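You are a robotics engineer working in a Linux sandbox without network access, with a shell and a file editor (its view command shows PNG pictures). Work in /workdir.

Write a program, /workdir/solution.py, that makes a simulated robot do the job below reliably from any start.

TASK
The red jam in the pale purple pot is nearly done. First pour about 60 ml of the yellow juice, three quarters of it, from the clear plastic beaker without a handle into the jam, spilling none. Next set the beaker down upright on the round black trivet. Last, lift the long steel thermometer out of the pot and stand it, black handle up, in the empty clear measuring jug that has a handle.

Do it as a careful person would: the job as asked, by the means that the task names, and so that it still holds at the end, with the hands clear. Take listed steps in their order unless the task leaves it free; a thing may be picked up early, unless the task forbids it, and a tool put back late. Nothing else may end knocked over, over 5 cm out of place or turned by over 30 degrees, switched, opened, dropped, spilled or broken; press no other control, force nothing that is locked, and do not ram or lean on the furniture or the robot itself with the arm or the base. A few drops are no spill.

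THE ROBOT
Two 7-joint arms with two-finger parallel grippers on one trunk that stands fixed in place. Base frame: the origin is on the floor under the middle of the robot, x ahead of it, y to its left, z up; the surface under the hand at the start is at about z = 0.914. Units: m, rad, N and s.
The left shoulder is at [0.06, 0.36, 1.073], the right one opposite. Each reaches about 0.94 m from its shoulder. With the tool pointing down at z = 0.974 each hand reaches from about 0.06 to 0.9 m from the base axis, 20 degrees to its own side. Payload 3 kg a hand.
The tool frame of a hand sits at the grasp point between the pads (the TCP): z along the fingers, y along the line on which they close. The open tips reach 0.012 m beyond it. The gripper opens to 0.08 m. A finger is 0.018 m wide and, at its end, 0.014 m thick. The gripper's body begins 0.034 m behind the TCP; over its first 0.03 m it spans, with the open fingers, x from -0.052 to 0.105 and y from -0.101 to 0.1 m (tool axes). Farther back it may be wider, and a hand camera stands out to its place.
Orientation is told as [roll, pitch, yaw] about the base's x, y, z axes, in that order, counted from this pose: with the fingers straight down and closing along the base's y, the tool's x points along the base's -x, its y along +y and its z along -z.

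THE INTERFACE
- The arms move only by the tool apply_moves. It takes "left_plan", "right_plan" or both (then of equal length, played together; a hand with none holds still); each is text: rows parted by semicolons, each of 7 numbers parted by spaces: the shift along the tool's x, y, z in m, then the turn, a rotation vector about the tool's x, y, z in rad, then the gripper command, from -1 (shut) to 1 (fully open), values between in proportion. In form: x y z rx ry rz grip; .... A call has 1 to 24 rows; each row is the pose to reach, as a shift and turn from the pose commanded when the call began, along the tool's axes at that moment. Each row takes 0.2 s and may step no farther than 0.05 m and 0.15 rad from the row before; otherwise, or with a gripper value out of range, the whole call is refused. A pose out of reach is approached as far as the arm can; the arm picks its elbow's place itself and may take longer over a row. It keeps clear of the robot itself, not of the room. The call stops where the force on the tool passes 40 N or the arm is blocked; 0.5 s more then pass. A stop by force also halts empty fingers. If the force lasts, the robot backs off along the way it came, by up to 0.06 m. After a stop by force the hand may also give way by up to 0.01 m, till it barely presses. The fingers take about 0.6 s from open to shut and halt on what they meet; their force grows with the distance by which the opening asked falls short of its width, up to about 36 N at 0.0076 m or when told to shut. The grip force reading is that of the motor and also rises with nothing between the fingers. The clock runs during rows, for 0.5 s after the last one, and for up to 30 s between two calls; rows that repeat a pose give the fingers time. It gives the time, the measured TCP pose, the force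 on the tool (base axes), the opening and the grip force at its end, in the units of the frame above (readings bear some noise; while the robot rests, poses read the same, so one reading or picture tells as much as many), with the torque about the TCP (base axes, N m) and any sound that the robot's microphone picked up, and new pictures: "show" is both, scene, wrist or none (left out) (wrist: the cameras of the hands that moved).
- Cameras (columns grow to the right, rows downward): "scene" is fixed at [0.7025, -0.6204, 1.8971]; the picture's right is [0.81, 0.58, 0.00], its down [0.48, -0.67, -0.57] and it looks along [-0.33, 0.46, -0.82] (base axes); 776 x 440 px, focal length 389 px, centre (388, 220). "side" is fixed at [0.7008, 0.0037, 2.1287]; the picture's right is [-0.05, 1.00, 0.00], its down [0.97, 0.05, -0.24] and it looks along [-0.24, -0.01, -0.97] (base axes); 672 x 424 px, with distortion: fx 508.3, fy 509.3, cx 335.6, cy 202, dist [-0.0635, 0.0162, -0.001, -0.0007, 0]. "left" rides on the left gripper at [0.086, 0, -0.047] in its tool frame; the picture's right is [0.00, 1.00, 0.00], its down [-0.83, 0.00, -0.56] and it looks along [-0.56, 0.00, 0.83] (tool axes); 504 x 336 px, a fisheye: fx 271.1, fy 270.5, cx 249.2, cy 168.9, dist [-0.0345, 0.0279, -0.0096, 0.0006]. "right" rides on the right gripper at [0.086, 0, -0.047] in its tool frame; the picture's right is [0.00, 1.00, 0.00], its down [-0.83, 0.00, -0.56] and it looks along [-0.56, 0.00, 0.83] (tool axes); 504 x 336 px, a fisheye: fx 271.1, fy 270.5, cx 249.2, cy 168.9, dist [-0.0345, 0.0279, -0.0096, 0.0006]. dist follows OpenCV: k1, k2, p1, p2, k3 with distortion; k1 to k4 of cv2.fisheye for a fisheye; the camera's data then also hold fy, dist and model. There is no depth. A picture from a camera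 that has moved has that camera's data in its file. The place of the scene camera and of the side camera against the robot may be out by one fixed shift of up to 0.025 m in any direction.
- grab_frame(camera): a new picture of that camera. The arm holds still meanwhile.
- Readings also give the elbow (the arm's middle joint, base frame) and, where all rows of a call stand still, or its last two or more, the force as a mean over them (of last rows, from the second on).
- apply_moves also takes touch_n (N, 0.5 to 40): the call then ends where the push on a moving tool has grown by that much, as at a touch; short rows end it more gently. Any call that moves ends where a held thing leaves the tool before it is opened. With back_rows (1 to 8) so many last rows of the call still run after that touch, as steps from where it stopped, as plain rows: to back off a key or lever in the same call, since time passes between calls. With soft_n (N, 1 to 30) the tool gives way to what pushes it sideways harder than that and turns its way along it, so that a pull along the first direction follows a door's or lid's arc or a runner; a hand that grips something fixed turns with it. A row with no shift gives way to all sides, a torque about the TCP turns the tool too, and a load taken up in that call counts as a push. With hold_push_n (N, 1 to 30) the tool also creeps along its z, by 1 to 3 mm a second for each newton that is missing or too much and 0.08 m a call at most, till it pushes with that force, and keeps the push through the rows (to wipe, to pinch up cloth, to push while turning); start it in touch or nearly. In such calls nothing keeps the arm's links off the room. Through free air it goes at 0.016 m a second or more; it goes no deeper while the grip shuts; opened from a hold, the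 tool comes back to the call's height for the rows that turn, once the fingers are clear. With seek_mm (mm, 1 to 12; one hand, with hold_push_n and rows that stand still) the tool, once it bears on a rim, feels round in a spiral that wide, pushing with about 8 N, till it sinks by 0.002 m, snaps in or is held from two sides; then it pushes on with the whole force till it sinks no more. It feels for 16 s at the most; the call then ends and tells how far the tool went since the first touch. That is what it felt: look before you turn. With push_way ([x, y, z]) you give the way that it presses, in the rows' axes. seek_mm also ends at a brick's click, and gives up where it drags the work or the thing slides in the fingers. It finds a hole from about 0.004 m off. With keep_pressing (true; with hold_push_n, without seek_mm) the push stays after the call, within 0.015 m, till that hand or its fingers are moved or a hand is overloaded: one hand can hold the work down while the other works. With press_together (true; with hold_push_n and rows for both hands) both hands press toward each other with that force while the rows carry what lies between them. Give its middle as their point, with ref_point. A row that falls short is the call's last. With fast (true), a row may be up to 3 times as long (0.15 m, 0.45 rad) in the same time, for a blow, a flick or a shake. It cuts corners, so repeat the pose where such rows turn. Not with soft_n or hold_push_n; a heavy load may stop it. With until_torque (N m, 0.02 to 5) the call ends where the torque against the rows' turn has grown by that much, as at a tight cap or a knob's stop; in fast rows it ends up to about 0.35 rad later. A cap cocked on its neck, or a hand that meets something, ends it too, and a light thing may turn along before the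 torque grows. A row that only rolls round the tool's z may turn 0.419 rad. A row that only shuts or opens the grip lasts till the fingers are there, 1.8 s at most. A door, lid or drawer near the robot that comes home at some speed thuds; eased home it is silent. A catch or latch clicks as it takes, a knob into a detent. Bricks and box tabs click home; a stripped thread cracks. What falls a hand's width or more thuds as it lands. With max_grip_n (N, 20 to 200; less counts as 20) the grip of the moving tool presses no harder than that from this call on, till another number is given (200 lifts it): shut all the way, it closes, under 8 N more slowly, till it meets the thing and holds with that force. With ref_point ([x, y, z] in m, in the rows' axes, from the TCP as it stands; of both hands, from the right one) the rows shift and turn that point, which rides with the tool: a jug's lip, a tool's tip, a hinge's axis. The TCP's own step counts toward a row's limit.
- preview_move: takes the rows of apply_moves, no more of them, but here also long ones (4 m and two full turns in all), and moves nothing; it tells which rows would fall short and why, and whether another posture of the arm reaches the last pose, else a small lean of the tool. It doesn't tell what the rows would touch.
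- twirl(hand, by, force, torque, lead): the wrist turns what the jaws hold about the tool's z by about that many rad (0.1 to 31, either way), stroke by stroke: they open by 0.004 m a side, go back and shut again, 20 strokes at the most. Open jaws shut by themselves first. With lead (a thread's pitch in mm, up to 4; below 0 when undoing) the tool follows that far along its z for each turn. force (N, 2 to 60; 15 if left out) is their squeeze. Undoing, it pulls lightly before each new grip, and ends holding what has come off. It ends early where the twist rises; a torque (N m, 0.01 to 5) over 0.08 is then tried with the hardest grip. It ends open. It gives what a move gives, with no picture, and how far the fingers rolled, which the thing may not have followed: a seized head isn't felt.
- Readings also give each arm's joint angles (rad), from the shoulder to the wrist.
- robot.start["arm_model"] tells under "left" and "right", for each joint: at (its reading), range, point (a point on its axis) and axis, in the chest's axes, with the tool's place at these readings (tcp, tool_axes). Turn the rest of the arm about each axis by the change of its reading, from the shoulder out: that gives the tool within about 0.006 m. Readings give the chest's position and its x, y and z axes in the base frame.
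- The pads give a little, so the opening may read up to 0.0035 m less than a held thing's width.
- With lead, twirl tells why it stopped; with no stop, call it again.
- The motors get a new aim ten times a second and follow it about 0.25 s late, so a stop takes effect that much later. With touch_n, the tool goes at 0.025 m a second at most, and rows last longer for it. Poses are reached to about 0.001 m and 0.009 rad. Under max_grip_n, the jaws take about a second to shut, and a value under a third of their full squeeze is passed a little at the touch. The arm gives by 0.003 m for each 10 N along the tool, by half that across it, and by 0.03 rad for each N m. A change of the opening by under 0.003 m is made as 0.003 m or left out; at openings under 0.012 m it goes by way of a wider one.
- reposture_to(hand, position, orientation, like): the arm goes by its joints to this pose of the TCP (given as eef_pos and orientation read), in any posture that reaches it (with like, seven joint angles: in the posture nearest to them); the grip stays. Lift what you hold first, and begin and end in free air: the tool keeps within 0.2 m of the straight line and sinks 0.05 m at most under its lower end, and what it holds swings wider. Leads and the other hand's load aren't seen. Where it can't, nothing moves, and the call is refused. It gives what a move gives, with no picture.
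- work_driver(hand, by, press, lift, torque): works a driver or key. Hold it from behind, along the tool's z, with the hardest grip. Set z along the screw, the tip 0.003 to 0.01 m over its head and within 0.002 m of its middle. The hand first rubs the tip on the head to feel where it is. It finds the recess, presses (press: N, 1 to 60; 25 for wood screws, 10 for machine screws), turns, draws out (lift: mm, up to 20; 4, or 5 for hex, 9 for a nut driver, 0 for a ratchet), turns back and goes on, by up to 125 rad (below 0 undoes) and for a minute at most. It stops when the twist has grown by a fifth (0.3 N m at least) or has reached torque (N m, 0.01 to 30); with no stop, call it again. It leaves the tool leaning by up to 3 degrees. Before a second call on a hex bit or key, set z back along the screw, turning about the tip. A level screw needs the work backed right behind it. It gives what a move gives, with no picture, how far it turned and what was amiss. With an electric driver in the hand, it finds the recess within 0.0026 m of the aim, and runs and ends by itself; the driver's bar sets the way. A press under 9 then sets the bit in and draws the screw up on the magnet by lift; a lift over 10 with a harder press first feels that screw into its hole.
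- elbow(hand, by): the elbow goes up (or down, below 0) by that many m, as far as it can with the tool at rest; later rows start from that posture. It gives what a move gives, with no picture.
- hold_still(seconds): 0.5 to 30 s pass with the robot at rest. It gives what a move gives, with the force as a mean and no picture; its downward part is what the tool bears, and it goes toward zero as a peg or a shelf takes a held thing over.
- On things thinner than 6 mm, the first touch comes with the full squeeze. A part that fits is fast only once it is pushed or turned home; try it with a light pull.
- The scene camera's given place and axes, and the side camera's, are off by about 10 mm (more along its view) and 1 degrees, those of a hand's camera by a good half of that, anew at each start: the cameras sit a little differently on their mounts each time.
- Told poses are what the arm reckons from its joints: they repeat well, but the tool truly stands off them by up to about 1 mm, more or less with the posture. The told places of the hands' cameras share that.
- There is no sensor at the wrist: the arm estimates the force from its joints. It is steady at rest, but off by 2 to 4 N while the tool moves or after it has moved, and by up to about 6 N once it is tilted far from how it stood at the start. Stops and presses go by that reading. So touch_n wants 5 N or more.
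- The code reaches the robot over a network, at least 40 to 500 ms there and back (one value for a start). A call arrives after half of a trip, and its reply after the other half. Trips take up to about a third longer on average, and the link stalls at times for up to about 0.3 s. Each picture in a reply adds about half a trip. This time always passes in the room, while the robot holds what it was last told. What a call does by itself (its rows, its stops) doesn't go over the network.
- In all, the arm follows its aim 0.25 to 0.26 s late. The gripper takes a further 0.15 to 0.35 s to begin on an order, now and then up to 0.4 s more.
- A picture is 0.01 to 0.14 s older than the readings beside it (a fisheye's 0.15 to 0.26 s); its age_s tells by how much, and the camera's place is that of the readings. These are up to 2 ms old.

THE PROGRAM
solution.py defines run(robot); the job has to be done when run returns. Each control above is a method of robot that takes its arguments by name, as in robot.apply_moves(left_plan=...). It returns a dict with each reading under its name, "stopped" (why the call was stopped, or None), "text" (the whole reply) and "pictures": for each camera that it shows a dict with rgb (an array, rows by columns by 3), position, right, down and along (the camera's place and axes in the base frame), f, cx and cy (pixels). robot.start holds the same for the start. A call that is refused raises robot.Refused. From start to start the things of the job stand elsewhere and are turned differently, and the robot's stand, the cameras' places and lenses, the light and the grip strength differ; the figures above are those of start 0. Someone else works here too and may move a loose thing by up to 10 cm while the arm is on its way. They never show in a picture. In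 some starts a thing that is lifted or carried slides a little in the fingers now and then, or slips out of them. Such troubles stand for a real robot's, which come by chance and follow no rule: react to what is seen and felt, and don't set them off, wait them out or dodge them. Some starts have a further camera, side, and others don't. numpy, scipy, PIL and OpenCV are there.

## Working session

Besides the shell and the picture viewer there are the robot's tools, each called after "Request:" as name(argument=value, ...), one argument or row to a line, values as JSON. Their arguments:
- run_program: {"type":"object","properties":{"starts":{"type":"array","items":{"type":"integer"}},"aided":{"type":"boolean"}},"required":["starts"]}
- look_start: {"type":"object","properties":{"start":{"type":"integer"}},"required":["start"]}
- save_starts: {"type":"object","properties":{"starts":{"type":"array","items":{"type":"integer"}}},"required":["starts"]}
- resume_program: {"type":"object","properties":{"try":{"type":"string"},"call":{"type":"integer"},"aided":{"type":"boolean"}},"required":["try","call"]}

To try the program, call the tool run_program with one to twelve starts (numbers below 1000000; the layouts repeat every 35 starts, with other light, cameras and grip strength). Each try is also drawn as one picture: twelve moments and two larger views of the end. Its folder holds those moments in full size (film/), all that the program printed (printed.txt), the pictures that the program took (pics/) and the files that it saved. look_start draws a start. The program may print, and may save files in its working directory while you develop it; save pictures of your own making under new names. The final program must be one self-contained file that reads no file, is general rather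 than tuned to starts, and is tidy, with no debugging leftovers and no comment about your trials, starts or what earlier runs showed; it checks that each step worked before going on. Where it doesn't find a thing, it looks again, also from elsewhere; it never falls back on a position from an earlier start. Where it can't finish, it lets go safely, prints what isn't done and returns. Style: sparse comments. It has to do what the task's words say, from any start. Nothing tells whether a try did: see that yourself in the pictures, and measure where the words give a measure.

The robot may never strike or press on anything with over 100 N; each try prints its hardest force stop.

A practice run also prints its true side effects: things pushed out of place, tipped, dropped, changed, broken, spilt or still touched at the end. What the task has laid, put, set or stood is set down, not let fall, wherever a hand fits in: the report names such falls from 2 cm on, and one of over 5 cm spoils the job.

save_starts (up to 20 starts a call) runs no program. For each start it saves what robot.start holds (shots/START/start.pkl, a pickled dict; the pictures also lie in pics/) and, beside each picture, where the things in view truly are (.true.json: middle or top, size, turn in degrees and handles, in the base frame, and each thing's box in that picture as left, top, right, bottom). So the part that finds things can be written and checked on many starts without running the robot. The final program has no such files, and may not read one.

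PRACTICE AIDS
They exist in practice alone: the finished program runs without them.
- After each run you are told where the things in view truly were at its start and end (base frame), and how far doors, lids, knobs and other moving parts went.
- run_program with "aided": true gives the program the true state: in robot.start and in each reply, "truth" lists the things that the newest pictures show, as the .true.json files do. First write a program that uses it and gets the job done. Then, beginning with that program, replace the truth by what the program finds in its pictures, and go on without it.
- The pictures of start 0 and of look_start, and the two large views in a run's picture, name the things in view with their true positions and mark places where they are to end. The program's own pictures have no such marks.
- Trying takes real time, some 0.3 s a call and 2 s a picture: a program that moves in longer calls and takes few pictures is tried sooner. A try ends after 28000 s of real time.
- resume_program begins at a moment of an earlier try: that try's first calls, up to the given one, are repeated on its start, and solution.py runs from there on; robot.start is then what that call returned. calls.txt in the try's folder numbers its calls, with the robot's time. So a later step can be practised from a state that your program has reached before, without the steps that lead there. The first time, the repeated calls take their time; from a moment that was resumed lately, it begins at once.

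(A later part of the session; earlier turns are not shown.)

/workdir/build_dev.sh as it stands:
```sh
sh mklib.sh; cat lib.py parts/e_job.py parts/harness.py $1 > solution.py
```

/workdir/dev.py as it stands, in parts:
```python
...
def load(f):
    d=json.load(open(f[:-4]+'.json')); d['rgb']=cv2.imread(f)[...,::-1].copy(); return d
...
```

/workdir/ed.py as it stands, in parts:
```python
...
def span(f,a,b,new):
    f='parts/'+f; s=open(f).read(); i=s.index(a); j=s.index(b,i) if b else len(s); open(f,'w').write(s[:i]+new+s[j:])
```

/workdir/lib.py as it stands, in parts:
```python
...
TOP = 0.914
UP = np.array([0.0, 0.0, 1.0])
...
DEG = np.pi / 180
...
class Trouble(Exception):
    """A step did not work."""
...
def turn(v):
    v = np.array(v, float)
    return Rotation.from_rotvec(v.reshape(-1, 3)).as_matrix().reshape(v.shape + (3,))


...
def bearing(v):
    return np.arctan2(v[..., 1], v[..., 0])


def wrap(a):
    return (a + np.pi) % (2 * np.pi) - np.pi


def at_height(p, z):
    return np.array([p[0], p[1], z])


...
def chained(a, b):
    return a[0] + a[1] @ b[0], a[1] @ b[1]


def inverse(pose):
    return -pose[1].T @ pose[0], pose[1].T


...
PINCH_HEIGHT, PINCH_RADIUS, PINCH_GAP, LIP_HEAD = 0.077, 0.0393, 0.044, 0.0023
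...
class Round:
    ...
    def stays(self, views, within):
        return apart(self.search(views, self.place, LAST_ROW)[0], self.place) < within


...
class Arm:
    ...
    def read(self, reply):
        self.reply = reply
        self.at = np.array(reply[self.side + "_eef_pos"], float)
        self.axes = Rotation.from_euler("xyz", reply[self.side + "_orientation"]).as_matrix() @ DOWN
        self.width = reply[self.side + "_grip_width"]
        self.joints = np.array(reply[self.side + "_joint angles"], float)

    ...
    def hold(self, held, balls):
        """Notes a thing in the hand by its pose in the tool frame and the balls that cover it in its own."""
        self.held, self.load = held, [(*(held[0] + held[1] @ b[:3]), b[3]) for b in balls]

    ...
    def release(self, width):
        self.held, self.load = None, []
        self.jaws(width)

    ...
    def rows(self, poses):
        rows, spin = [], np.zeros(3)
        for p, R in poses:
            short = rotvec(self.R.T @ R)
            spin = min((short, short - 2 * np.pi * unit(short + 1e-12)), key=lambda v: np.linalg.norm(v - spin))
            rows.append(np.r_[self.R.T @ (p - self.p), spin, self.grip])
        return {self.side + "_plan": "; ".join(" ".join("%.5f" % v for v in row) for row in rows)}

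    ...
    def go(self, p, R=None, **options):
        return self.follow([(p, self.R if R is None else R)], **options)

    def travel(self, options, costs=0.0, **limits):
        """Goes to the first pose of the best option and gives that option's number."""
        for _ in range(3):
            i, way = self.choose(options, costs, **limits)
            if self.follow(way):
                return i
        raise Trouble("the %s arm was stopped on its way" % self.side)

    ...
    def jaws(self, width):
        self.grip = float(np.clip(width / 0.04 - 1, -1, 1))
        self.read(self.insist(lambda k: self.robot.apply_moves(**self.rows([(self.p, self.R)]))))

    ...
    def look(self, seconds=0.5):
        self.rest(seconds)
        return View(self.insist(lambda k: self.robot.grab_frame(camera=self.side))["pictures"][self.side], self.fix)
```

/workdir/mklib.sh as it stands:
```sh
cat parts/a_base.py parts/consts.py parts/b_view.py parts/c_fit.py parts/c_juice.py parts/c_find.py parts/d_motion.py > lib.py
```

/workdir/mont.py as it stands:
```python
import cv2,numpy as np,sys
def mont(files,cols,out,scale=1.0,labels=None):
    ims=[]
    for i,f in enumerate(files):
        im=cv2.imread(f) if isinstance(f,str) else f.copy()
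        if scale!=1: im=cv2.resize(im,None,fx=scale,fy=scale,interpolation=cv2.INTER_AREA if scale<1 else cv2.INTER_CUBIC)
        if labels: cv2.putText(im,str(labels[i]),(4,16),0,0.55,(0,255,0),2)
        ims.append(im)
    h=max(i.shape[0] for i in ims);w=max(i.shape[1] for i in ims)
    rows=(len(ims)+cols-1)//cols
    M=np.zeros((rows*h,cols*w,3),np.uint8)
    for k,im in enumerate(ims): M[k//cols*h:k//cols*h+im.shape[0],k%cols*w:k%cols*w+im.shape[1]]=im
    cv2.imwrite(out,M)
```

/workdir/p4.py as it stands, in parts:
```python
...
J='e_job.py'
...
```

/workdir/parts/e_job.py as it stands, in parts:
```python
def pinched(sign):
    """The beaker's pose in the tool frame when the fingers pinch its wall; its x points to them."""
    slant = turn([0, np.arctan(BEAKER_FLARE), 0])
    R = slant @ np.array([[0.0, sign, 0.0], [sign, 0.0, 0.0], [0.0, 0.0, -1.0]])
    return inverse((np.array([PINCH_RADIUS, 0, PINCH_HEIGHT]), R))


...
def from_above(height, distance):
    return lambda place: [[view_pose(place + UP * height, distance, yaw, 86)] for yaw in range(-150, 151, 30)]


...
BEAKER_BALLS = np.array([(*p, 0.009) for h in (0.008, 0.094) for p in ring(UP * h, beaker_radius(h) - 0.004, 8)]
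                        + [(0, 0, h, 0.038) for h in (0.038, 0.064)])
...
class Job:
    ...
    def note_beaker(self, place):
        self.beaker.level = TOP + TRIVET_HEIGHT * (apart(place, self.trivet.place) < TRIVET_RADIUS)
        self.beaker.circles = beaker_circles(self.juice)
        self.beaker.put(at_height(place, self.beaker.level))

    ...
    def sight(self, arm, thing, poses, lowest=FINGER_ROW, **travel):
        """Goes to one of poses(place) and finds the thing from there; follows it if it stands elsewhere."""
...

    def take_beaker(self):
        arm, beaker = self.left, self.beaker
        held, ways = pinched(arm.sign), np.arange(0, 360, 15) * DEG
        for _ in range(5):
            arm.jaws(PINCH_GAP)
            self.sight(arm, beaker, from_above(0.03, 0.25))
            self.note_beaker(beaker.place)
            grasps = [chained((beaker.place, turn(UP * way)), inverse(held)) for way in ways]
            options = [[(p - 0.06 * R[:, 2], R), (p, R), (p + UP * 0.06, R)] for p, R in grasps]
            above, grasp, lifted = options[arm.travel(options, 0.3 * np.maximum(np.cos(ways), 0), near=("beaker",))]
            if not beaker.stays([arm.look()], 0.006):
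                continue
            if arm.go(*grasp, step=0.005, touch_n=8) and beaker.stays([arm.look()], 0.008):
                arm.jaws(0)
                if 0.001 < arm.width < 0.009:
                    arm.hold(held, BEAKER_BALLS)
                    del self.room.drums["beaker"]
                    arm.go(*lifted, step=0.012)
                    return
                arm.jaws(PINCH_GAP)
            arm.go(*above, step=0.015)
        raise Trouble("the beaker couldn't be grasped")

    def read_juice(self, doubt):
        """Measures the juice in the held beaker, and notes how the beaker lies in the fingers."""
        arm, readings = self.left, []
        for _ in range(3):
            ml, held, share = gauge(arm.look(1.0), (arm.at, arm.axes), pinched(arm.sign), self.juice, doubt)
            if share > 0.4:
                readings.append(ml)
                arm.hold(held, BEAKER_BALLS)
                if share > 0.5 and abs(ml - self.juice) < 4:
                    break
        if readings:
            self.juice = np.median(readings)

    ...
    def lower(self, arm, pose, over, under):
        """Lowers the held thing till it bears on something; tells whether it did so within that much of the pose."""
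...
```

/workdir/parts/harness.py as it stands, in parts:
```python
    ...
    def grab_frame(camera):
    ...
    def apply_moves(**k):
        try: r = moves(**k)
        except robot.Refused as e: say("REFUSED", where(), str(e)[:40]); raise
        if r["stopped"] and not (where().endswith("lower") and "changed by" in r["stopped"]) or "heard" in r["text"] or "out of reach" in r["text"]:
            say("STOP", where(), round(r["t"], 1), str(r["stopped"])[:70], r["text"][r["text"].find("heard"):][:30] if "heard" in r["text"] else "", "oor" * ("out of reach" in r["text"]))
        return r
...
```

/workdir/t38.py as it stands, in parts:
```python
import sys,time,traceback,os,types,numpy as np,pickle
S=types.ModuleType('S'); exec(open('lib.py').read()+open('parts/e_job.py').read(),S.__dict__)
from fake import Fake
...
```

```bash
cd /workdir; for s in 174 0; do sed 's/MOVED[^;]*;//g' runs/031_start$s/printed.txt | cut -c1-250; done; cat > t43.py <<'E'
import sys,glob,cv2
from mont import mont
r=sys.argv[1]; fs=sorted(glob.glob(f'runs/{r}/pics/*_left.png'))[-40:]
fs=[f for k,f in enumerate(fs) if k%5 in (1,2,3,4)]
mont([cv2.imread(f)[90:336,0:260] for f in fs],8,'v/a.png',.8,['%d.%d'%(k//4,k%4) for k in range(len(fs))])
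E
python3 t43.py 031_start174
```

```text
p0.55(1); b0.28(1); t0.66(1); j0.25(0); p0.56(1); clip 150 0.8; p0.62(1); clip 147 1.4; 3.1 shut w3.1 0 0 1 0° |   w3.1 0 0 1 0° |   w3.1 0 1 1 0° |   w2.9 0 1 0 0° | down True 0; 
 2.8 shut w2.8 0 0 0 0° |   w2.8 0 1 0 0° |   w2.8 -1 0 0 0° |   w2.8 0 1 0 0° | down True -0; 
 2.9 shut w2.9 -1 1 0 0° |   w2.9 -1 0 -1 0° |   w2.8 -2 0 2 2° |   w2.8 -2 1 3 3° | down True 3; 
 2.8 shut w2.8 -1 0 0 0° |   w2.8 -1 1 0 0° |   w2.8 -1 0 0 0° |   w2.8 0 1 -1 0° | down True -0; 
 2.8 shut w2.8 0 0 0 0° |   w2.8 -1 1 3 0° |   w2.8 -1 0 3 0° |   w2.8 -1 0 3 0° | down True 3; 
 2.9 shut w2.9 0 0 0 0° |   w2.9 0 0 0 0° |   w2.8 -1 1 -1 1° |   w2.8 -1 1 0 1° | down True 0; 
 2.9 shut w2.9 0 0 0 0° |   w2.9 0 1 0 0° |   w2.9 0 0 0 0° |   w2.9 -1 1 0 0° | down True 1; 
 3.1 shut w3.1 -1 0 0 0° |   w3.1 -1 0 0 0° |   w3.1 0 1 0 0° |   w3.1 0 1 0 0° | down True -1; 
end t 240
p0.58(1); b0.35(1); t0.68(1); j0.35(1); p0.64(1); clip 71 2.2; 2.7 shut w2.7 0 -1 0 0° |   w2.7 0 0 -1 0° |   w2.7 -1 0 -1 0° |   w2.7 -1 -1 0 0° | down True -0; 
 3.0 shut w3.0 0 0 0 0° |   w3.0 0 0 0 0° |   w3.0 0 0 -1 0° |   w3.0 0 0 1 0° | down True -0; 
 3.0 shut w3.0 -1 0 0 0° |   w2.7 0 0 3 0° |   w2.7 0 0 4 0° |   w2.7 0 0 4 0° | down True 4; 
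 3.0 shut w3.0 0 -1 0 0° |   w3.0 -1 0 0 0° |   w3.0 0 0 0 0° |   w3.0 0 0 1 0° | down True 0; 
 3.0 shut w3.0 0 0 0 0° |   w3.0 0 0 0 0° |   w3.0 1 -1 0 0° |   w3.0 0 0 0 0° | down True 0; 
 2.7 shut w2.7 0 0 0 0° |   w2.7 -1 0 0 0° |   w2.7 0 0 0 0° |   w2.7 0 0 0 0° | down True 0; 
 2.7 shut w2.7 -1 0 0 0° |   w2.7 -1 -1 0 0° |   w2.7 0 0 0 0° |   w2.7 0 0 0 0° | down True -0; 
 2.7 shut w2.7 0 0 0 0° |   w2.7 0 0 0 0° |   w2.7 0 0 0 0° |   w2.7 0 -1 0 0° | down True 0; 
end t 195
```

View /workdir/v/a.png

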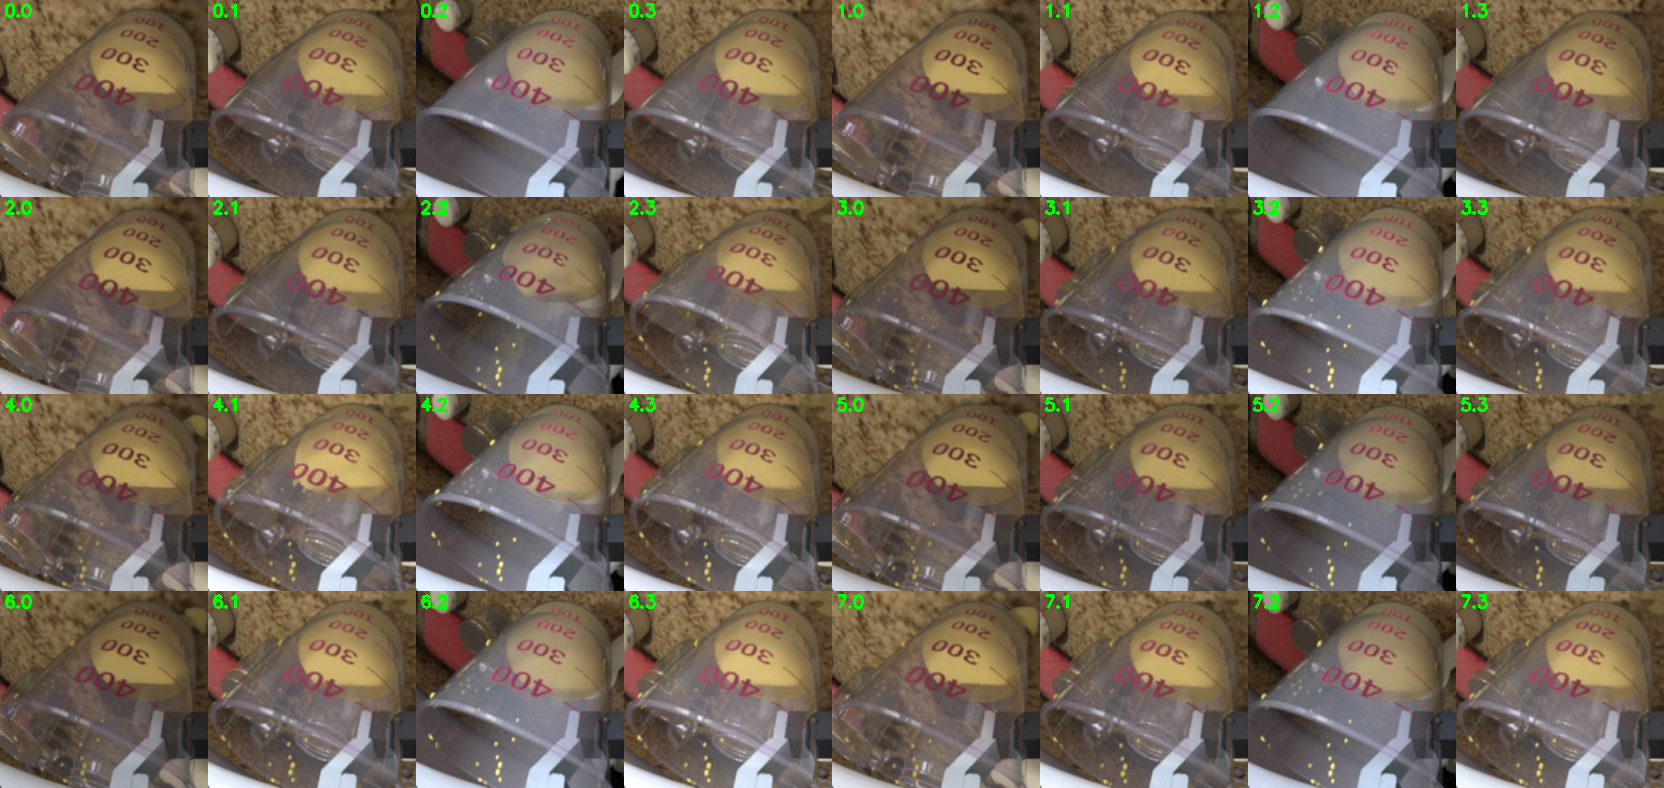

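```bash
cd /workdir; cat > parts/hook_lift2.py <<'E'

GRIP, HEIGHT, FLAT, CYCLES = 20, 0.077, True, 30
def HOOK(G, J, T):
    J["took"] = True
    G["PINCH_HEIGHT"] = HEIGHT; G["PINCH_RADIUS"] = 0.0393 + (HEIGHT - .077) * .085
    def truth(arm):
        r = arm.robot.grab_frame(camera="left")
        return [x for x in r["truth"] if x["name"] == "measuring beaker"][0]
    def shut(arm):
        arm.grip = -1.0
        arm.read(arm.robot.apply_moves(**arm.rows([(arm.p, arm.R)]), max_grip_n=GRIP))
    def pour(self):
        arm, beaker = self.left, self.beaker
        held, ways = pinched(arm.sign), np.arange(0, 360, 15) * DEG
        arm.jaws(PINCH_GAP)
        grasps = [chained((beaker.place, turn(UP * way)), inverse(held)) for way in ways]
        options = [[(p - 0.06 * R[:, 2], R), (p, R), (p + UP * 0.06, R)] for p, R in grasps]
        i = arm.travel(options, 0.3 * np.maximum(np.cos(ways), 0), near=("beaker",)); way = ways[i]
        arm.go(*options[i][1], step=.01); print()
        for k in range(CYCLES):
            t = truth(arm)
            if t["tilt"] > 20: print("fell"); break
            place = at_height(t["centre"], TOP)
            def grasp(a): return chained((place, turn(UP * (way + a * DEG))), inverse(held))
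            ph = np.degrees(bearing(grasp(0)[1][:, 1])) - t["yaw"]
            a0 = np.degrees(wrap(np.radians(14 * (12.86 - ph)))) / 14
            for a in (a0, a0 + 2, a0 - 2, a0) if FLAT else (a0 + np.random.uniform(-13, 13),):
                arm.jaws(.02); arm.go(*grasp(a), step=.005); shut(arm)
                if arm.width < .00335: break
            w0 = arm.width; f0 = arm.reply["left_finger_force"]
            base = arm.p.copy(); arm.held = held
            try:
                arm.go(base + UP * .06, step=.012); arm.go(base + [-.05, .05, .2]); arm.go(base + UP * .06)
            except Slipped: print(k, "slipped out"); break
            arm.held = None; t = truth(arm); arm.held = held
            c = np.round(1000 * (arm.axes.T @ (t["centre"] - arm.at) - held[0] - held[1] @ [0, 0, .051])).astype(int)
            if k == 0: print("force", f0, c)
            if abs(c[2]) > 1 or t["tilt"] > 0: print("%d: w%.1f>%.1f" % (k, w0 * 1000, arm.width * 1000), *c, "%d°" % t["tilt"], end=" | ")
            Job.lower.__closure__[0].cell_contents(self, arm, (base, arm.R), .025, .02) if 0 else LOWER(self, arm, (base, arm.R), .025, .02)
            arm.release(.02)
        raise SystemExit
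    Job.pour = pour
LOWER = Job.lower
E
sed -i 's/Job.lower.__closure__.* if 0 else //' parts/hook_lift2.py; sh build_dev.sh parts/hook_lift2.py
```

```text
(no output)
```

Request:
run_program(
  starts=[174,0],
  aided=true,
)

```text
start 174: the program ran to its end; ended at 734 s after 415 calls; force stops 0; side effects: none; picture: runs/032_start174/film.png
truly, at the start (base frame, m): measuring beaker middle [0.609, 0.239, 0.965], turned -91.0 degrees; jam pot middle [0.426, -0.052, 0.975], turned 81.0 degrees; trivet top [0.377, 0.398, 0.932], turned 108.0 degrees; jam thermometer middle [0.304, 0.013, 1.08], turned 61.0 degrees; measuring jug top [0.368, -0.369, 0.918], turned -66.0 degrees; dotted spatula middle [0.44, -0.158, 1.015], turned -172.0 degrees; jar lid middle [0.745, 0.18, 0.994], turned -80.0 degrees; open canning jar middle [0.745, 0.28, 0.956], turned -60.0 degrees; capped canning jar middle [0.745, 0.18, 0.956], turned -80.0 degrees; spoon rest middle [0.675, 0.4, 0.928], turned -6.0 degrees; ladle middle [0.845, 0.34, 0.958], turned -87.0 degrees; dial middle [0.755, 0.065, 0.962], turned to 0.0 degrees (shut 0.0, open 355.0); trivet middle [0.377, 0.398, 0.923], turned 108.0 degrees; measuring jug middle [0.374, -0.382, 0.986], turned -66.0 degrees
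truly, at the end (base frame, m): measuring beaker middle [0.611, 0.251, 0.965], turned -89.0 degrees; jam pot middle [0.426, -0.052, 0.975], turned 81.0 degrees; trivet top [0.377, 0.398, 0.932], turned 108.0 degrees; jam thermometer middle [0.304, 0.013, 1.08], turned 61.0 degrees; measuring jug top [0.368, -0.369, 0.918], turned -66.0 degrees; open canning jar middle [0.745, 0.28, 0.956], turned -60.0 degrees; spoon rest middle [0.675, 0.4, 0.928], turned -6.0 degrees; jar lid middle [0.745, 0.18, 0.994], turned -80.0 degrees; capped canning jar middle [0.745, 0.18, 0.956], turned -80.0 degrees; trivet middle [0.377, 0.398, 0.923], turned 108.0 degrees; ladle middle [0.845, 0.34, 0.958], turned -87.0 degrees; drawer cabinet top drawer middle [0.514, 0.416, 0.766], slid to 0.0 (shut 0.0, open 0.4); dial middle [0.755, 0.065, 0.962], turned to 0.0 degrees (shut 0.0, open 355.0); kitchen timer middle [0.755, 0.065, 0.931], turned -100.0 degrees; measuring jug middle [0.374, -0.382, 0.986], turned -66.0 degrees; potato masher middle [0.955, 0.37, 0.944], turned 88.0 degrees
truly, parts that move: dial turns from 0 (shut) to 355 (open) degrees: 0 at the start, 0 to 0 on the way, 0 at the end; thermometer clip turns from -19 (shut) to 25 (open) degrees: -7.7 at the start, -7.7 to -7.7 on the way, -7.7 at the end; drawer cabinet top drawer slides from 0 (shut) to 400 (open) mm: 0 at the start, 0 to 0 on the way, 0 at the end
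p0.54(1); b0.28(2); t0.65(1); j0.26(0); p0.56(1); clip 151 0.8; p0.63(1); clip 148 1.3; 
force 21.5 [-1  1 11]
0: w3.1>2.9 -1 1 11 1° | 6: w2.9>2.8 -1 0 12 0° | 8: w2.9>2.9 0 1 0 1° | 9: w2.9>2.9 0 0 4 1° | 10: w2.9>2.9 -1 0 3 1° | STOP attempt/pour 313.1 stopped in row 9 (left hand): the held thing left the tool; the comman  ; 11: w2.9>2.9 -1 1 6 0° | 12: w2.9>2.9 0 1 1 1° | 17: w2.9>2.9 -1 0 3 1° | 23: w2.9>2.9 -1 0 4 0° | 24: w2.9>2.9 0 1 7 2° | 25: w2.9>2.9 -1 0 -1 1° | 28: w2.9>2.9 -1 0 3 1° | end t 734

start 0: the program ran to its end; ended at 631 s after 398 calls; force stops 0; side effects: spilled 3 ml, and the words allow no drop; something was spilt; picture: runs/032_start0/film.png
truly, at the start (base frame, m): measuring beaker middle [0.409, 0.172, 0.965], turned -84.0 degrees; jam pot middle [0.549, -0.129, 0.975], turned 3.0 degrees; trivet top [0.448, 0.469, 0.932], turned -57.0 degrees; jam thermometer middle [0.586, 0.004, 1.08], turned -16.0 degrees; measuring jug top [0.501, -0.487, 0.918], turned -166.0 degrees; dotted spatula middle [0.448, -0.166, 1.015], turned 111.0 degrees; thermometer clip middle [0.59, 0.004, 1.024], turned to -7.7 degrees (shut -19.0, open 25.0)
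truly, at the end (base frame, m): measuring beaker middle [0.413, 0.154, 0.965], turned -83.0 degrees; jam pot middle [0.549, -0.129, 0.975], turned 3.0 degrees; trivet top [0.448, 0.469, 0.932], turned -57.0 degrees; jam thermometer middle [0.587, 0.004, 1.081], turned -17.0 degrees; measuring jug top [0.501, -0.487, 0.918], turned -166.0 degrees; thermometer clip middle [0.591, 0.004, 1.024], turned to -7.9 degrees (shut -19.0, open 25.0); trivet middle [0.448, 0.469, 0.923], turned -57.0 degrees; measuring jug middle [0.487, -0.491, 0.986], turned -166.0 degrees; drawer cabinet top drawer middle [0.564, 0.416, 0.766], slid to 0.0 (shut 0.0, open 0.4); dotted spatula middle [0.448, -0.166, 1.015], turned 111.0 degrees; jar lid middle [0.795, 0.18, 0.994], turned -80.0 degrees; capped canning jar middle [0.795, 0.18, 0.956], turned -80.0 degrees; spoon rest middle [0.725, 0.4, 0.928], turned -6.0 degrees; open canning jar middle [0.795, 0.28, 0.956], turned -60.0 degrees; dial middle [0.805, 0.065, 0.962], turned to 0.0 degrees (shut 0.0, open 355.0); kitchen timer middle [0.805, 0.065, 0.931], turned -100.0 degrees
truly, parts that move: thermometer clip turns from -19 (shut) to 25 (open) degrees: -7.7 at the start, -7.9 to -7.7 on the way, -7.9 at the end; dial turns from 0 (shut) to 355 (open) degrees: 0 at the start, 0 to 0 on the way, 0 at the end; drawer cabinet top drawer slides from 0 (shut) to 400 (open) mm: 0 at the start, 0 to 0 on the way, 0 at the end
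p0.57(1); b0.35(1); t0.68(1); j0.36(1); p0.63(0); clip 71 2.2; 
force 21.5 [-1  0  0]
3: w3.0>2.7 -1 0 10 0° | 5: w3.0>3.0 0 0 3 0° | 6: w3.0>2.7 -2 0 14 1° | STOP attempt/pour 205.5 stopped in row 9 (left hand): the held thing left the tool; the comman  ; 8: w3.0>3.0 0 -1 4 1° | 11: w3.0>3.0 1 0 8 2° | 12: w3.0>2.7 0 0 12 1° | 15: w3.0>2.7 0 0 21 0° | 17: w3.0>2.7 0 0 15 1° | 21: w3.0>3.0 0 0 0 1° | 25: w3.0>3.0 0 0 3 0° | 29: w3.0>3.0 -1 0 3 0° | end t 631
```

```bash
cd /workdir; cat > t43.py <<'E'
import sys,glob,cv2
from mont import mont
r=sys.argv[1]; n=int(sys.argv[2]); fs=sorted(glob.glob(f'runs/{r}/pics/*_left.png'),key=lambda f:int(f.split('/')[-1].split('_')[0]))[-2*n:][1::2]
mont([cv2.imread(f)[90:336,0:260] for f in fs],8,'v/a.png',.8,list(range(len(fs))))
E
python3 t43.py 032_start0 30; grep -n "left the tool" -r runs/032_start0/*.txt | cut -c1-400; sed -i 's/^GRIP, HEIGHT, FLAT, CYCLES = .*/GRIP, HEIGHT, FLAT, CYCLES = 200, 0.077, True, 30/' parts/hook_lift2.py; sh build_dev.sh parts/hook_lift2.py
```

```text
runs/032_start0/printed.txt:3:3: w3.0>2.7 -1 0 10 0° | 5: w3.0>3.0 0 0 3 0° | 6: w3.0>2.7 -2 0 14 1° | STOP attempt/pour 205.5 stopped in row 9 (left hand): the held thing left the tool; the comman  ; 8: w3.0>3.0 0 -1 4 1° | 11: w3.0>3.0 1 0 8 2° | 12: w3.0>2.7 0 0 12 1° | 15: w3.0>2.7 0 0 21 0° | 17: w3.0>2.7 0 0 15 1° | 21: w3.0>3.0 0 0 0 1° | 25: w3.0>3.0 0 0 3 0° | 29: w3.0>3.0 -1 0 3 0° | end
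```

View /workdir/v/a.png

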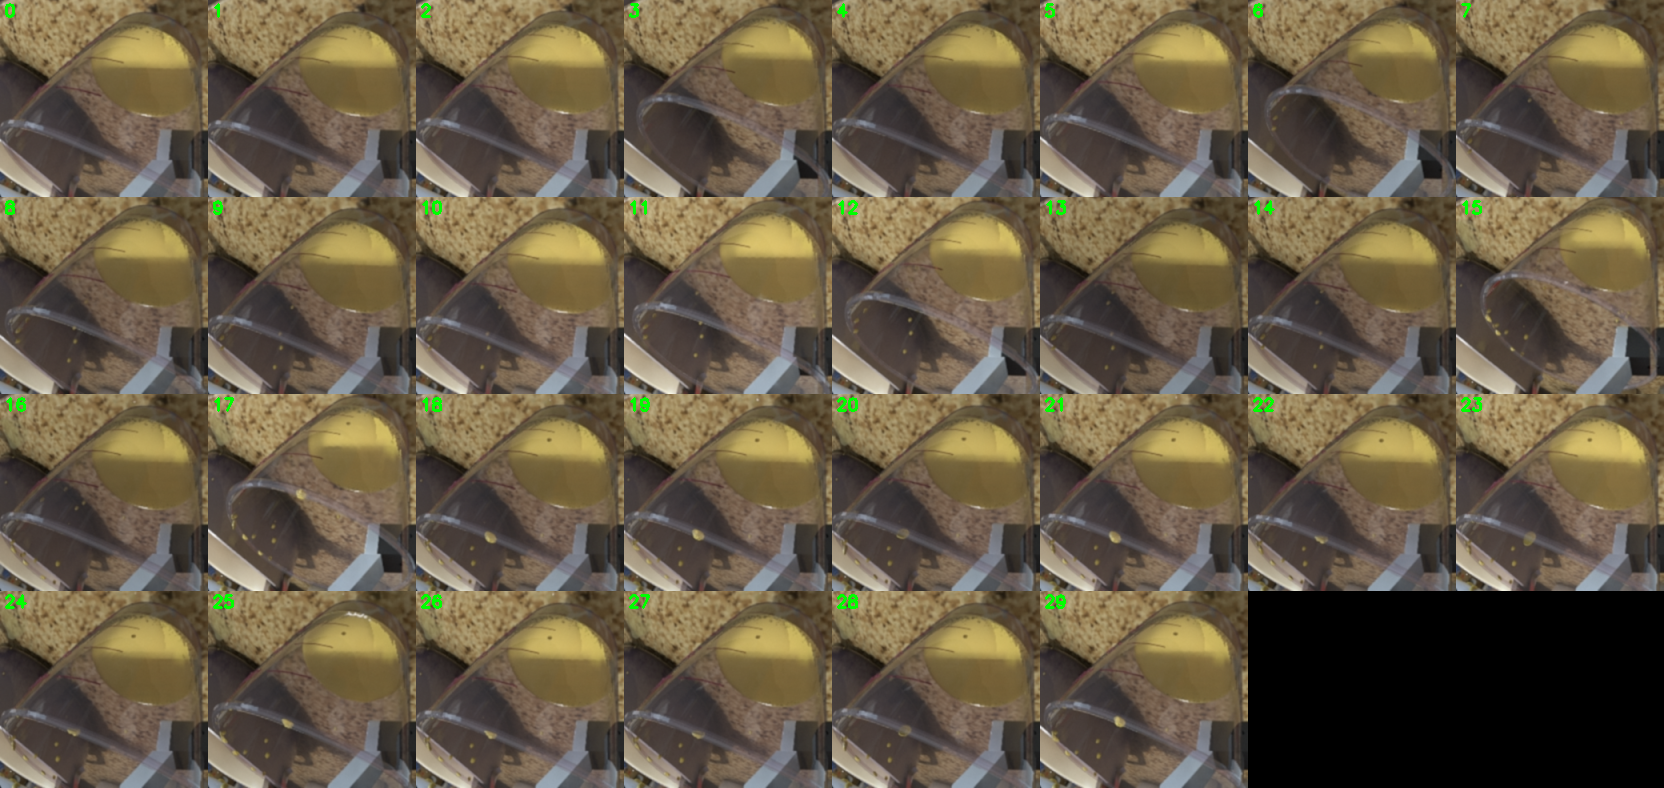

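Request:
run_program(
  starts=[174,0],
  aided=true,
)

```text
start 174: the program ran to its end; ended at 689 s after 408 calls; force stops 0; side effects: none; picture: runs/033_start174/film.png
truly, at the start (base frame, m): measuring beaker middle [0.609, 0.239, 0.965], turned -91.0 degrees; jam pot middle [0.426, -0.052, 0.975], turned 81.0 degrees; trivet top [0.377, 0.398, 0.932], turned 108.0 degrees; jam thermometer middle [0.304, 0.013, 1.08], turned 61.0 degrees; measuring jug top [0.368, -0.369, 0.918], turned -66.0 degrees; dotted spatula middle [0.44, -0.158, 1.015], turned -172.0 degrees; jar lid middle [0.745, 0.18, 0.994], turned -80.0 degrees; open canning jar middle [0.745, 0.28, 0.956], turned -60.0 degrees; capped canning jar middle [0.745, 0.18, 0.956], turned -80.0 degrees; spoon rest middle [0.675, 0.4, 0.928], turned -6.0 degrees; ladle middle [0.845, 0.34, 0.958], turned -87.0 degrees; dial middle [0.755, 0.065, 0.962], turned to 0.0 degrees (shut 0.0, open 355.0); trivet middle [0.377, 0.398, 0.923], turned 108.0 degrees; measuring jug middle [0.374, -0.382, 0.986], turned -66.0 degrees
truly, at the end (base frame, m): measuring beaker middle [0.609, 0.255, 0.965], turned -85.0 degrees; jam pot middle [0.426, -0.052, 0.975], turned 81.0 degrees; trivet top [0.377, 0.398, 0.932], turned 108.0 degrees; jam thermometer middle [0.304, 0.013, 1.08], turned 61.0 degrees; measuring jug top [0.368, -0.369, 0.918], turned -66.0 degrees; open canning jar middle [0.745, 0.28, 0.956], turned -60.0 degrees; spoon rest middle [0.675, 0.4, 0.928], turned -6.0 degrees; jar lid middle [0.745, 0.18, 0.994], turned -80.0 degrees; capped canning jar middle [0.745, 0.18, 0.956], turned -80.0 degrees; trivet middle [0.377, 0.398, 0.923], turned 108.0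 degrees; ladle middle [0.845, 0.34, 0.958], turned -87.0 degrees; drawer cabinet top drawer middle [0.514, 0.416, 0.766], slid to 0.0 (shut 0.0, open 0.4); dial middle [0.755, 0.065, 0.962], turned to 0.0 degrees (shut 0.0, open 355.0); kitchen timer middle [0.755, 0.065, 0.931], turned -100.0 degrees; measuring jug middle [0.374, -0.382, 0.986], turned -66.0 degrees; potato masher middle [0.955, 0.37, 0.944], turned 88.0 degrees
truly, parts that move: dial turns from 0 (shut) to 355 (open) degrees: 0 at the start, 0 to 0 on the way, 0 at the end; thermometer clip turns from -19 (shut) to 25 (open) degrees: -7.7 at the start, -7.7 to -7.7 on the way, -7.7 at the end; drawer cabinet top drawer slides from 0 (shut) to 400 (open) mm: 0 at the start, 0 to 0 on the way, 0 at the end
p0.54(1); b0.28(1); t0.65(1); j0.25(0); p0.56(1); clip 151 0.9; p0.62(1); clip 148 1.3; 
force 35.8 [-1  0  0]
2: w3.2>2.8 -1 1 0 1° | 5: w2.9>2.8 -1 1 0 1° | 9: w2.8>2.8 -1 0 2 0° | 10: w2.8>2.8 0 0 2 0° | 14: w2.9>2.8 0 1 1 1° | 15: w2.8>2.8 -1 0 4 0° | 17: w3.2>2.8 0 0 3 1° | 23: w3.2>2.8 0 1 0 1° | 27: w2.8>2.8 0 0 7 1° | 28: w2.8>2.8 -1 1 4 0° | end t 689

start 0: the program ran to its end; ended at 598 s after 394 calls; force stops 0; side effects: spilled 1 ml, and the words allow no drop; picture: runs/033_start0/film.png
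truly, at the start (base frame, m): measuring beaker middle [0.409, 0.172, 0.965], turned -84.0 degrees; jam pot middle [0.549, -0.129, 0.975], turned 3.0 degrees; trivet top [0.448, 0.469, 0.932], turned -57.0 degrees; jam thermometer middle [0.586, 0.004, 1.08], turned -16.0 degrees; measuring jug top [0.501, -0.487, 0.918], turned -166.0 degrees; dotted spatula middle [0.448, -0.166, 1.015], turned 111.0 degrees; thermometer clip middle [0.59, 0.004, 1.024], turned to -7.7 degrees (shut -19.0, open 25.0)
truly, at the end (base frame, m): measuring beaker middle [0.422, 0.159, 0.965], turned -83.0 degrees; jam pot middle [0.549, -0.129, 0.975], turned 3.0 degrees; trivet top [0.448, 0.469, 0.932], turned -57.0 degrees; jam thermometer middle [0.587, 0.004, 1.081], turned -17.0 degrees; measuring jug top [0.501, -0.487, 0.918], turned -166.0 degrees; thermometer clip middle [0.591, 0.004, 1.024], turned to -7.9 degrees (shut -19.0, open 25.0); trivet middle [0.448, 0.469, 0.923], turned -57.0 degrees; measuring jug middle [0.487, -0.491, 0.986], turned -166.0 degrees; drawer cabinet top drawer middle [0.564, 0.416, 0.766], slid to 0.0 (shut 0.0, open 0.4); dotted spatula middle [0.448, -0.166, 1.015], turned 111.0 degrees; jar lid middle [0.795, 0.18, 0.994], turned -80.0 degrees; capped canning jar middle [0.795, 0.18, 0.956], turned -80.0 degrees; spoon rest middle [0.725, 0.4, 0.928], turned -6.0 degrees; open canning jar middle [0.795, 0.28, 0.956], turned -60.0 degrees; dial middle [0.805, 0.065, 0.962], turned to 0.0 degrees (shut 0.0, open 355.0); kitchen timer middle [0.805, 0.065, 0.931], turned -100.0 degrees
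truly, parts that move: thermometer clip turns from -19 (shut) to 25 (open) degrees: -7.7 at the start, -7.9 to -7.7 on the way, -7.9 at the end; dial turns from 0 (shut) to 355 (open) degrees: 0 at the start, 0 to 0 on the way, 0 at the end; drawer cabinet top drawer slides from 0 (shut) to 400 (open) mm: 0 at the start, 0 to 0 on the way, 0 at the end
p0.57(0); b0.36(1); t0.68(1); j0.34(1); p0.63(0); clip 71 2.1; 
force 35.6 [-1  0  0]
1: w3.0>2.7 -1 0 0 1° | 4: w2.7>2.7 0 0 8 0° | 11: w2.7>2.7 -1 -1 4 0° | 12: w2.7>2.7 -1 0 4 1° | 14: w3.0>2.7 0 0 4 0° | 16: w3.0>2.7 -1 1 4 1° | 19: w3.0>2.7 -1 0 4 0° | 20: w2.7>2.7 0 0 2 0° | 22: w3.2>2.7 0 -1 3 0° | 23: w3.0>2.7 -1 0 4 0° | 25: w2.7>2.7 -1 0 2 0° | 29: w2.7>2.7 -1 0 3 0° | end t 598
```

```bash
cd /workdir
python3 - <<'E'
import pickle,numpy as np
D=pickle.load(open('v/D.pkl','rb')); a=np.array([d[:4] for d in D]); P=360/14
best=[]
for c in np.arange(-2,2.01,.1):
  for p0 in np.arange(10,16,.2):
    d=np.abs((a[:,0]+c*a[:,2]-p0+P/2)%P-P/2)
    A=np.c_[np.ones(len(a)),d,d*d]; x=np.linalg.lstsq(A,a[:,1],rcond=None)[0]
    best.append(((a[:,1]-A@x).std(),c,p0,x))
s,c,p0,x=min(best,key=lambda b:b[0]); print(s,c,p0,x)
d=(a[:,0]+c*a[:,2]-p0+P/2)%P-P/2
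print(' '.join('%.1f:%.1f'%(d[k],a[k,1]) for k in np.argsort(np.abs(d))))
E
```

```text
0.16071506004138325 -1.2999999999999994 12.99999999999999 [ 2.744543    0.29533454 -0.01052694]
-0.4:2.9 -0.9:3.1 1.4:3.0 -1.7:3.2 1.9:3.4 2.0:3.4 2.3:3.5 2.5:3.4 -2.9:3.4 3.2:3.0 3.2:3.6 -3.5:3.8 3.5:3.9 3.6:3.5 -3.7:3.8 -4.2:3.6 -4.7:3.8 -5.4:4.1 5.6:4.1 -5.9:4.1 6.4:4.3 -6.8:4.2 -6.9:4.3 -7.0:4.0 -7.1:4.5 -7.2:4.5 7.6:4.5 -7.8:4.5 7.8:4.5 7.8:4.5 7.9:4.5 8.0:4.0 8.0:4.6 8.2:4.5 8.3:4.4 8.4:4.3 -8.7:4.5 8.7:4.8 -9.1:4.5 -9.1:4.7 9.3:4.3 -9.4:4.4 9.5:4.8 -9.5:4.7 9.6:4.6 10.4:4.7 10.5:4.7 -11.9:4.8 -12.0:4.6 12.1:4.8 -12.1:4.8 -12.7:4.8 12.8:4.8
```

```bash
cd /workdir; python3 - <<'E'
from ed import *
span('e_job.py','    def take_beaker(self):','    def read_juice','''    def pinch(self, way):
        """The hand's pose for pinching the beaker's wall on that side."""
        return chained((self.beaker.place, turn(UP * way)), inverse(pinched(self.left.sign)))

    def seat_pinch(self, way):
        """Shuts the fingers on the wall, trying along it till the pads lie flat: a ridge would let the beaker snap aside."""
        arm, felt = self.left, [(0.0, None)]
        for tries in range(6):
            arm.jaws(0)
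            if not 0.001 < arm.width < 0.009:
                return False
            if arm.width < FLAT_WIDTH + 0.00045 + 0.0001 * tries or tries == 5:
                return True
            felt[-1] = felt[-1][0], arm.width
            felt.append((flat_place(felt), None))
            arm.jaws(0.02)
            arm.go(*self.pinch(way + felt[-1][0]), step=0.005, spin=0.07)

    def take_beaker(self):
        arm, beaker, ways = self.left, self.beaker, np.arange(0, 360, 15) * DEG
        for _ in range(5):
            arm.jaws(PINCH_GAP)
            self.sight(arm, beaker, from_above(0.03, 0.25))
            self.note_beaker(beaker.place)
            options = []
            for way in ways:
                p, R = self.pinch(way)
                options.append([(p - 0.06 * R[:, 2], R), (p, R), self.pinch(way - PINCH_RANGE), self.pinch(way + PINCH_RANGE), (p + UP * 0.06, R)])
            i = arm.travel(options, 0.3 * np.maximum(np.cos(ways), 0), near=("beaker",))
            if not beaker.stays([arm.look()], 0.006):
                continue
            if arm.go(*options[i][1], step=0.005, touch_n=8) and beaker.stays([arm.look()], 0.008):
                if self.seat_pinch(ways[i]):
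                    arm.hold(pinched(arm.sign), BEAKER_BALLS)
                    del self.room.drums["beaker"]
                    arm.go(arm.p + UP * 0.06, step=0.012)
                    return
                arm.jaws(PINCH_GAP)
            arm.go(arm.p - 0.06 * arm.R[:, 2], step=0.015)
        raise Trouble("the beaker couldn't be grasped")

''')
E
cat ed.py; grep -n "def seat_pinch" -A16 parts/e_job.py; cat t38.py fake.py
```

```text
def sub(f,a,b):
    f='parts/'+f; s=open(f).read(); assert s.count(a)==1,(f,a,s.count(a)); open(f,'w').write(s.replace(a,b))
def span(f,a,b,new):
    f='parts/'+f; s=open(f).read(); i=s.index(a); j=s.index(b,i) if b else len(s); open(f,'w').write(s[:i]+new+s[j:])
122:    def seat_pinch(self, way):
123-        """Shuts the fingers on the wall, trying along it till the pads lie flat: a ridge would let the beaker snap aside."""
124-        arm, felt = self.left, [(0.0, None)]
125-        for tries in range(6):
126-            arm.jaws(0)
127-            if not 0.001 < arm.width < 0.009:
128-                return False
129-            if arm.width < FLAT_WIDTH + 0.00045 + 0.0001 * tries or tries == 5:
130-                return True
131-            felt[-1] = felt[-1][0], arm.width
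132-            felt.append((flat_place(felt), None))
133-            arm.jaws(0.02)
134-            arm.go(*self.pinch(way + felt[-1][0]), step=0.005, spin=0.07)
135-
136-    def take_beaker(self):
137-        arm, beaker, ways = self.left, self.beaker, np.arange(0, 360, 15) * DEG
138-        for _ in range(5):
import sys,time,traceback,os,types,numpy as np,pickle
S=types.ModuleType('S'); exec(open('lib.py').read()+open('parts/e_job.py').read(),S.__dict__)
from fake import Fake
def setup(n,jit=0,seed=0):
    r=Fake(n%35,S); T={t['name']:t for t in r.truth}; rng=np.random.default_rng(seed)
    def place(name):
        t=T[name]; return S.at_height(t.get('top',t.get('centre')),S.TOP)
    if n>=1000:
        rng=np.random.default_rng(n); r.edge=rng.choice([.24,.29,.29,.34,.39]); U=rng.uniform
        while True:
            po,be,tr,ju=[np.array([r.edge+U(a,b),U(c,d),S.TOP]) for a,b,c,d in((.1,.22,-.19,.01),(.04,.34,.12,.4),(.09,.15,.25,.6),(.05,.19,-.6,-.35))]
            if S.apart(po,be)>.255 and S.apart(be,tr)>.17 and S.apart(tr,po)>.33 and S.apart(ju,po)>.3: break
        b=(71+90*rng.integers(4)+U(-30,30))*S.DEG
        T={'jam pot':dict(centre=po),'measuring beaker':dict(centre=be),'trivet':dict(centre=tr),'measuring jug':dict(centre=ju),'jam thermometer':dict(centre=po+.13*S.heading(b))}
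    r.desc='edge %.2f pot %s beaker %s trivet %s jug %s clip %d'%(r.edge,*[np.round(place(k)[:2],2) for k in('jam pot','measuring beaker','trivet','measuring jug')],S.bearing(np.array(T['jam thermometer']['centre'])-place('jam pot'))/S.DEG)
    job=S.Job(r); job.room.edge=r.edge
    S.Arm.look=lambda self,s=.5: None
    S.Round.find=lambda self,*a: True
    S.Round.stays=lambda self,*a: True
    for th,name in((job.pot,'jam pot'),(job.beaker,'measuring beaker'),(job.trivet,'trivet'),(job.jug,'measuring jug')):
        th.put(place(name)+jit*np.r_[rng.uniform(-1,1,2),0])
    pot=place('jam pot'); cw=S.bearing(np.array(T['jam thermometer']['centre'])-pot)
    S.find_clipped=lambda v,p:(S.clipped_on(p,cw),3)
    S.find_spatula=lambda v,p:(cw+126*S.DEG,3)
    S.fit_handle=lambda v,pose:(pose,[1])
    S.gauge=lambda v,pose,held,ml,d:(ml,held,1)
    S.find_leaning=lambda v,j:((j+S.UP*.167,np.eye(3)),[1])
    job.note_pot([])
    S.Job.lower=lambda self,arm,pose,*a: arm.go(*pose)
    for arm in(job.left,job.right): arm.go(np.array([min(arm.p[0],.45),arm.p[1],1.34]))
    for arm,(x,y,z,yaw,dip) in((job.right,(0.42, 0.46, 1.31, -75, 50)),(job.left,(0.42, 0.2, 1.33, 60, 62))):
        arm.travel([[(np.array([x, arm.sign * y, z]), S.view_pose(np.zeros(3), 0, arm.sign * yaw, dip)[1])]])
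    rep=r.rep
    def rep2(text=''):
        o=rep(text)
        if o['right_grip_width']<.01: o['right_grip_width']=.0385
        return o
    r.rep=rep2
    return r,job
if __name__=='__main__':
    jit=float(sys.argv[1])
    for n in map(int,sys.argv[2:]):
        t=time.time(); out=[n]
        try:
            r,job=setup(n,jit,n)
            op=job.over_pot
            def over():
                x=op(); out.append(('lean',round(x[1]/S.DEG),np.round(x[0][0]-job.pot.place,3).tolist())); return x
            job.over_pot=over
            for s in(job.pour,job.set_beaker_down,job.stand_thermometer): job.attempt(s)
            out.append('ok')
        except Exception as e: out+=[repr(e),[f.name for f in traceback.extract_tb(e.__traceback__)][1:4],r.desc]
        print(*out,round(time.time()-t),flush=True)
import pickle,json,numpy as np,glob,sys
from scipy.spatial.transform import Rotation
class Refused(Exception): pass
class Fake:
    Refused=Refused
    def __init__(s,n,S):
        s.S=S
        s.start=pickle.load(open(f'shots/{n}/start.pkl','rb'))
        T={}
        for f in glob.glob(f'shots/{n}/pics/*.true.json'):
            d=json.load(open(f))
            for t in (d if isinstance(d,list) else d['things']): T.setdefault(t['name'],{}).update(t)
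        s.truth=list(T.values())
        s.start['truth']=s.truth
        s.state=dict(s.start); s.t=0
        s.ch={k:S.Chain(s.start['arm_model'][k],np.array(s.start['chest position'])) for k in('left','right')}
        s.q={k:np.array(s.start[k+'_joint angles']) for k in s.ch}
        s.cmd={k:(np.array(s.start[k+'_eef_pos']),Rotation.from_euler('xyz',s.start[k+'_orientation']).as_matrix()@S.DOWN) for k in s.ch}
        s.w={k:.08 for k in s.ch}
    def rep(s,text=''):
        r=dict(t=s.t,stopped=None,text=text,truth=s.truth,pictures={})
        for k in s.ch:
            r[k+'_eef_pos']=s.cmd[k][0]; r[k+'_orientation']=Rotation.from_matrix(s.cmd[k][1]@s.S.DOWN).as_euler('xyz')
            r[k+'_grip_width']=s.w[k]; r[k+'_joint angles']=s.q[k]; r[k+'_wrist_force']=[0,0,0]
        return r
    def apply_moves(s,left_plan=None,right_plan=None,**o):
        text=''
        for k,pl in(('left',left_plan),('right',right_plan)):
            if not pl: continue
            rows=np.array([[float(v) for v in r.split()] for r in pl.split(';')])
            assert len(rows)<=24
            p0,R0=s.cmd[k]; last=(p0,R0)
            for r in rows:
                p,R=p0+R0@r[:3],R0@s.S.turn(r[3:6])
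                assert np.linalg.norm(p-last[0])<=.05 and np.linalg.norm(s.S.rotvec(R@last[1].T))<=.15
                q,miss,_=s.ch[k].track(s.q[k][None],p[None],R[None],5); s.q[k]=q[0]; last=(p,R); s.t+=.2
                if miss[0]>.01: text='out of reach'
            s.cmd[k]=last; s.w[k]=max((rows[-1,6]+1)*.04,.003 if k=='left' else .006)
        s.t+=.7
        return s.rep(text)
    def elbow(s,hand,by):
        ch=s.ch[hand]; p,R=s.cmd[hand]; q=s.q[hand]
        for _ in range(60):
            J=ch.forward(q[None])[2][0]; n=np.linalg.svd(J)[2][-1]
            Q,m,b=ch.track(np.array([q,q+.04*n,q-.04*n]),np.tile(p,(3,1)),np.tile(R,(3,1,1)),2)
            k=np.argmax(b[:,2,2]-9*(m>.002))
            if k==0: break
            q=Q[k]
        s.q[hand]=q; return s.rep()
    def preview_move(s,**k): return dict(text='fine')
    def hold_still(s,seconds): s.t+=seconds; return s.rep()
    def grab_frame(s,camera): return dict(truth=s.truth,pictures={})
EDGES={0:.34,3:.24,4:.34,12:.34,13:.29,15:.29,16:.34,17:.29,26:.29,31:.29,33:.39}
_init=Fake.__init__
def init(s,n,S):
    _init(s,n,S); j=[t for t in s.truth if t['name']=='jar lid']
    s.edge=j[0]['centre'][0]-.455 if j else EDGES[n%35]
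Fake.__init__=init
```

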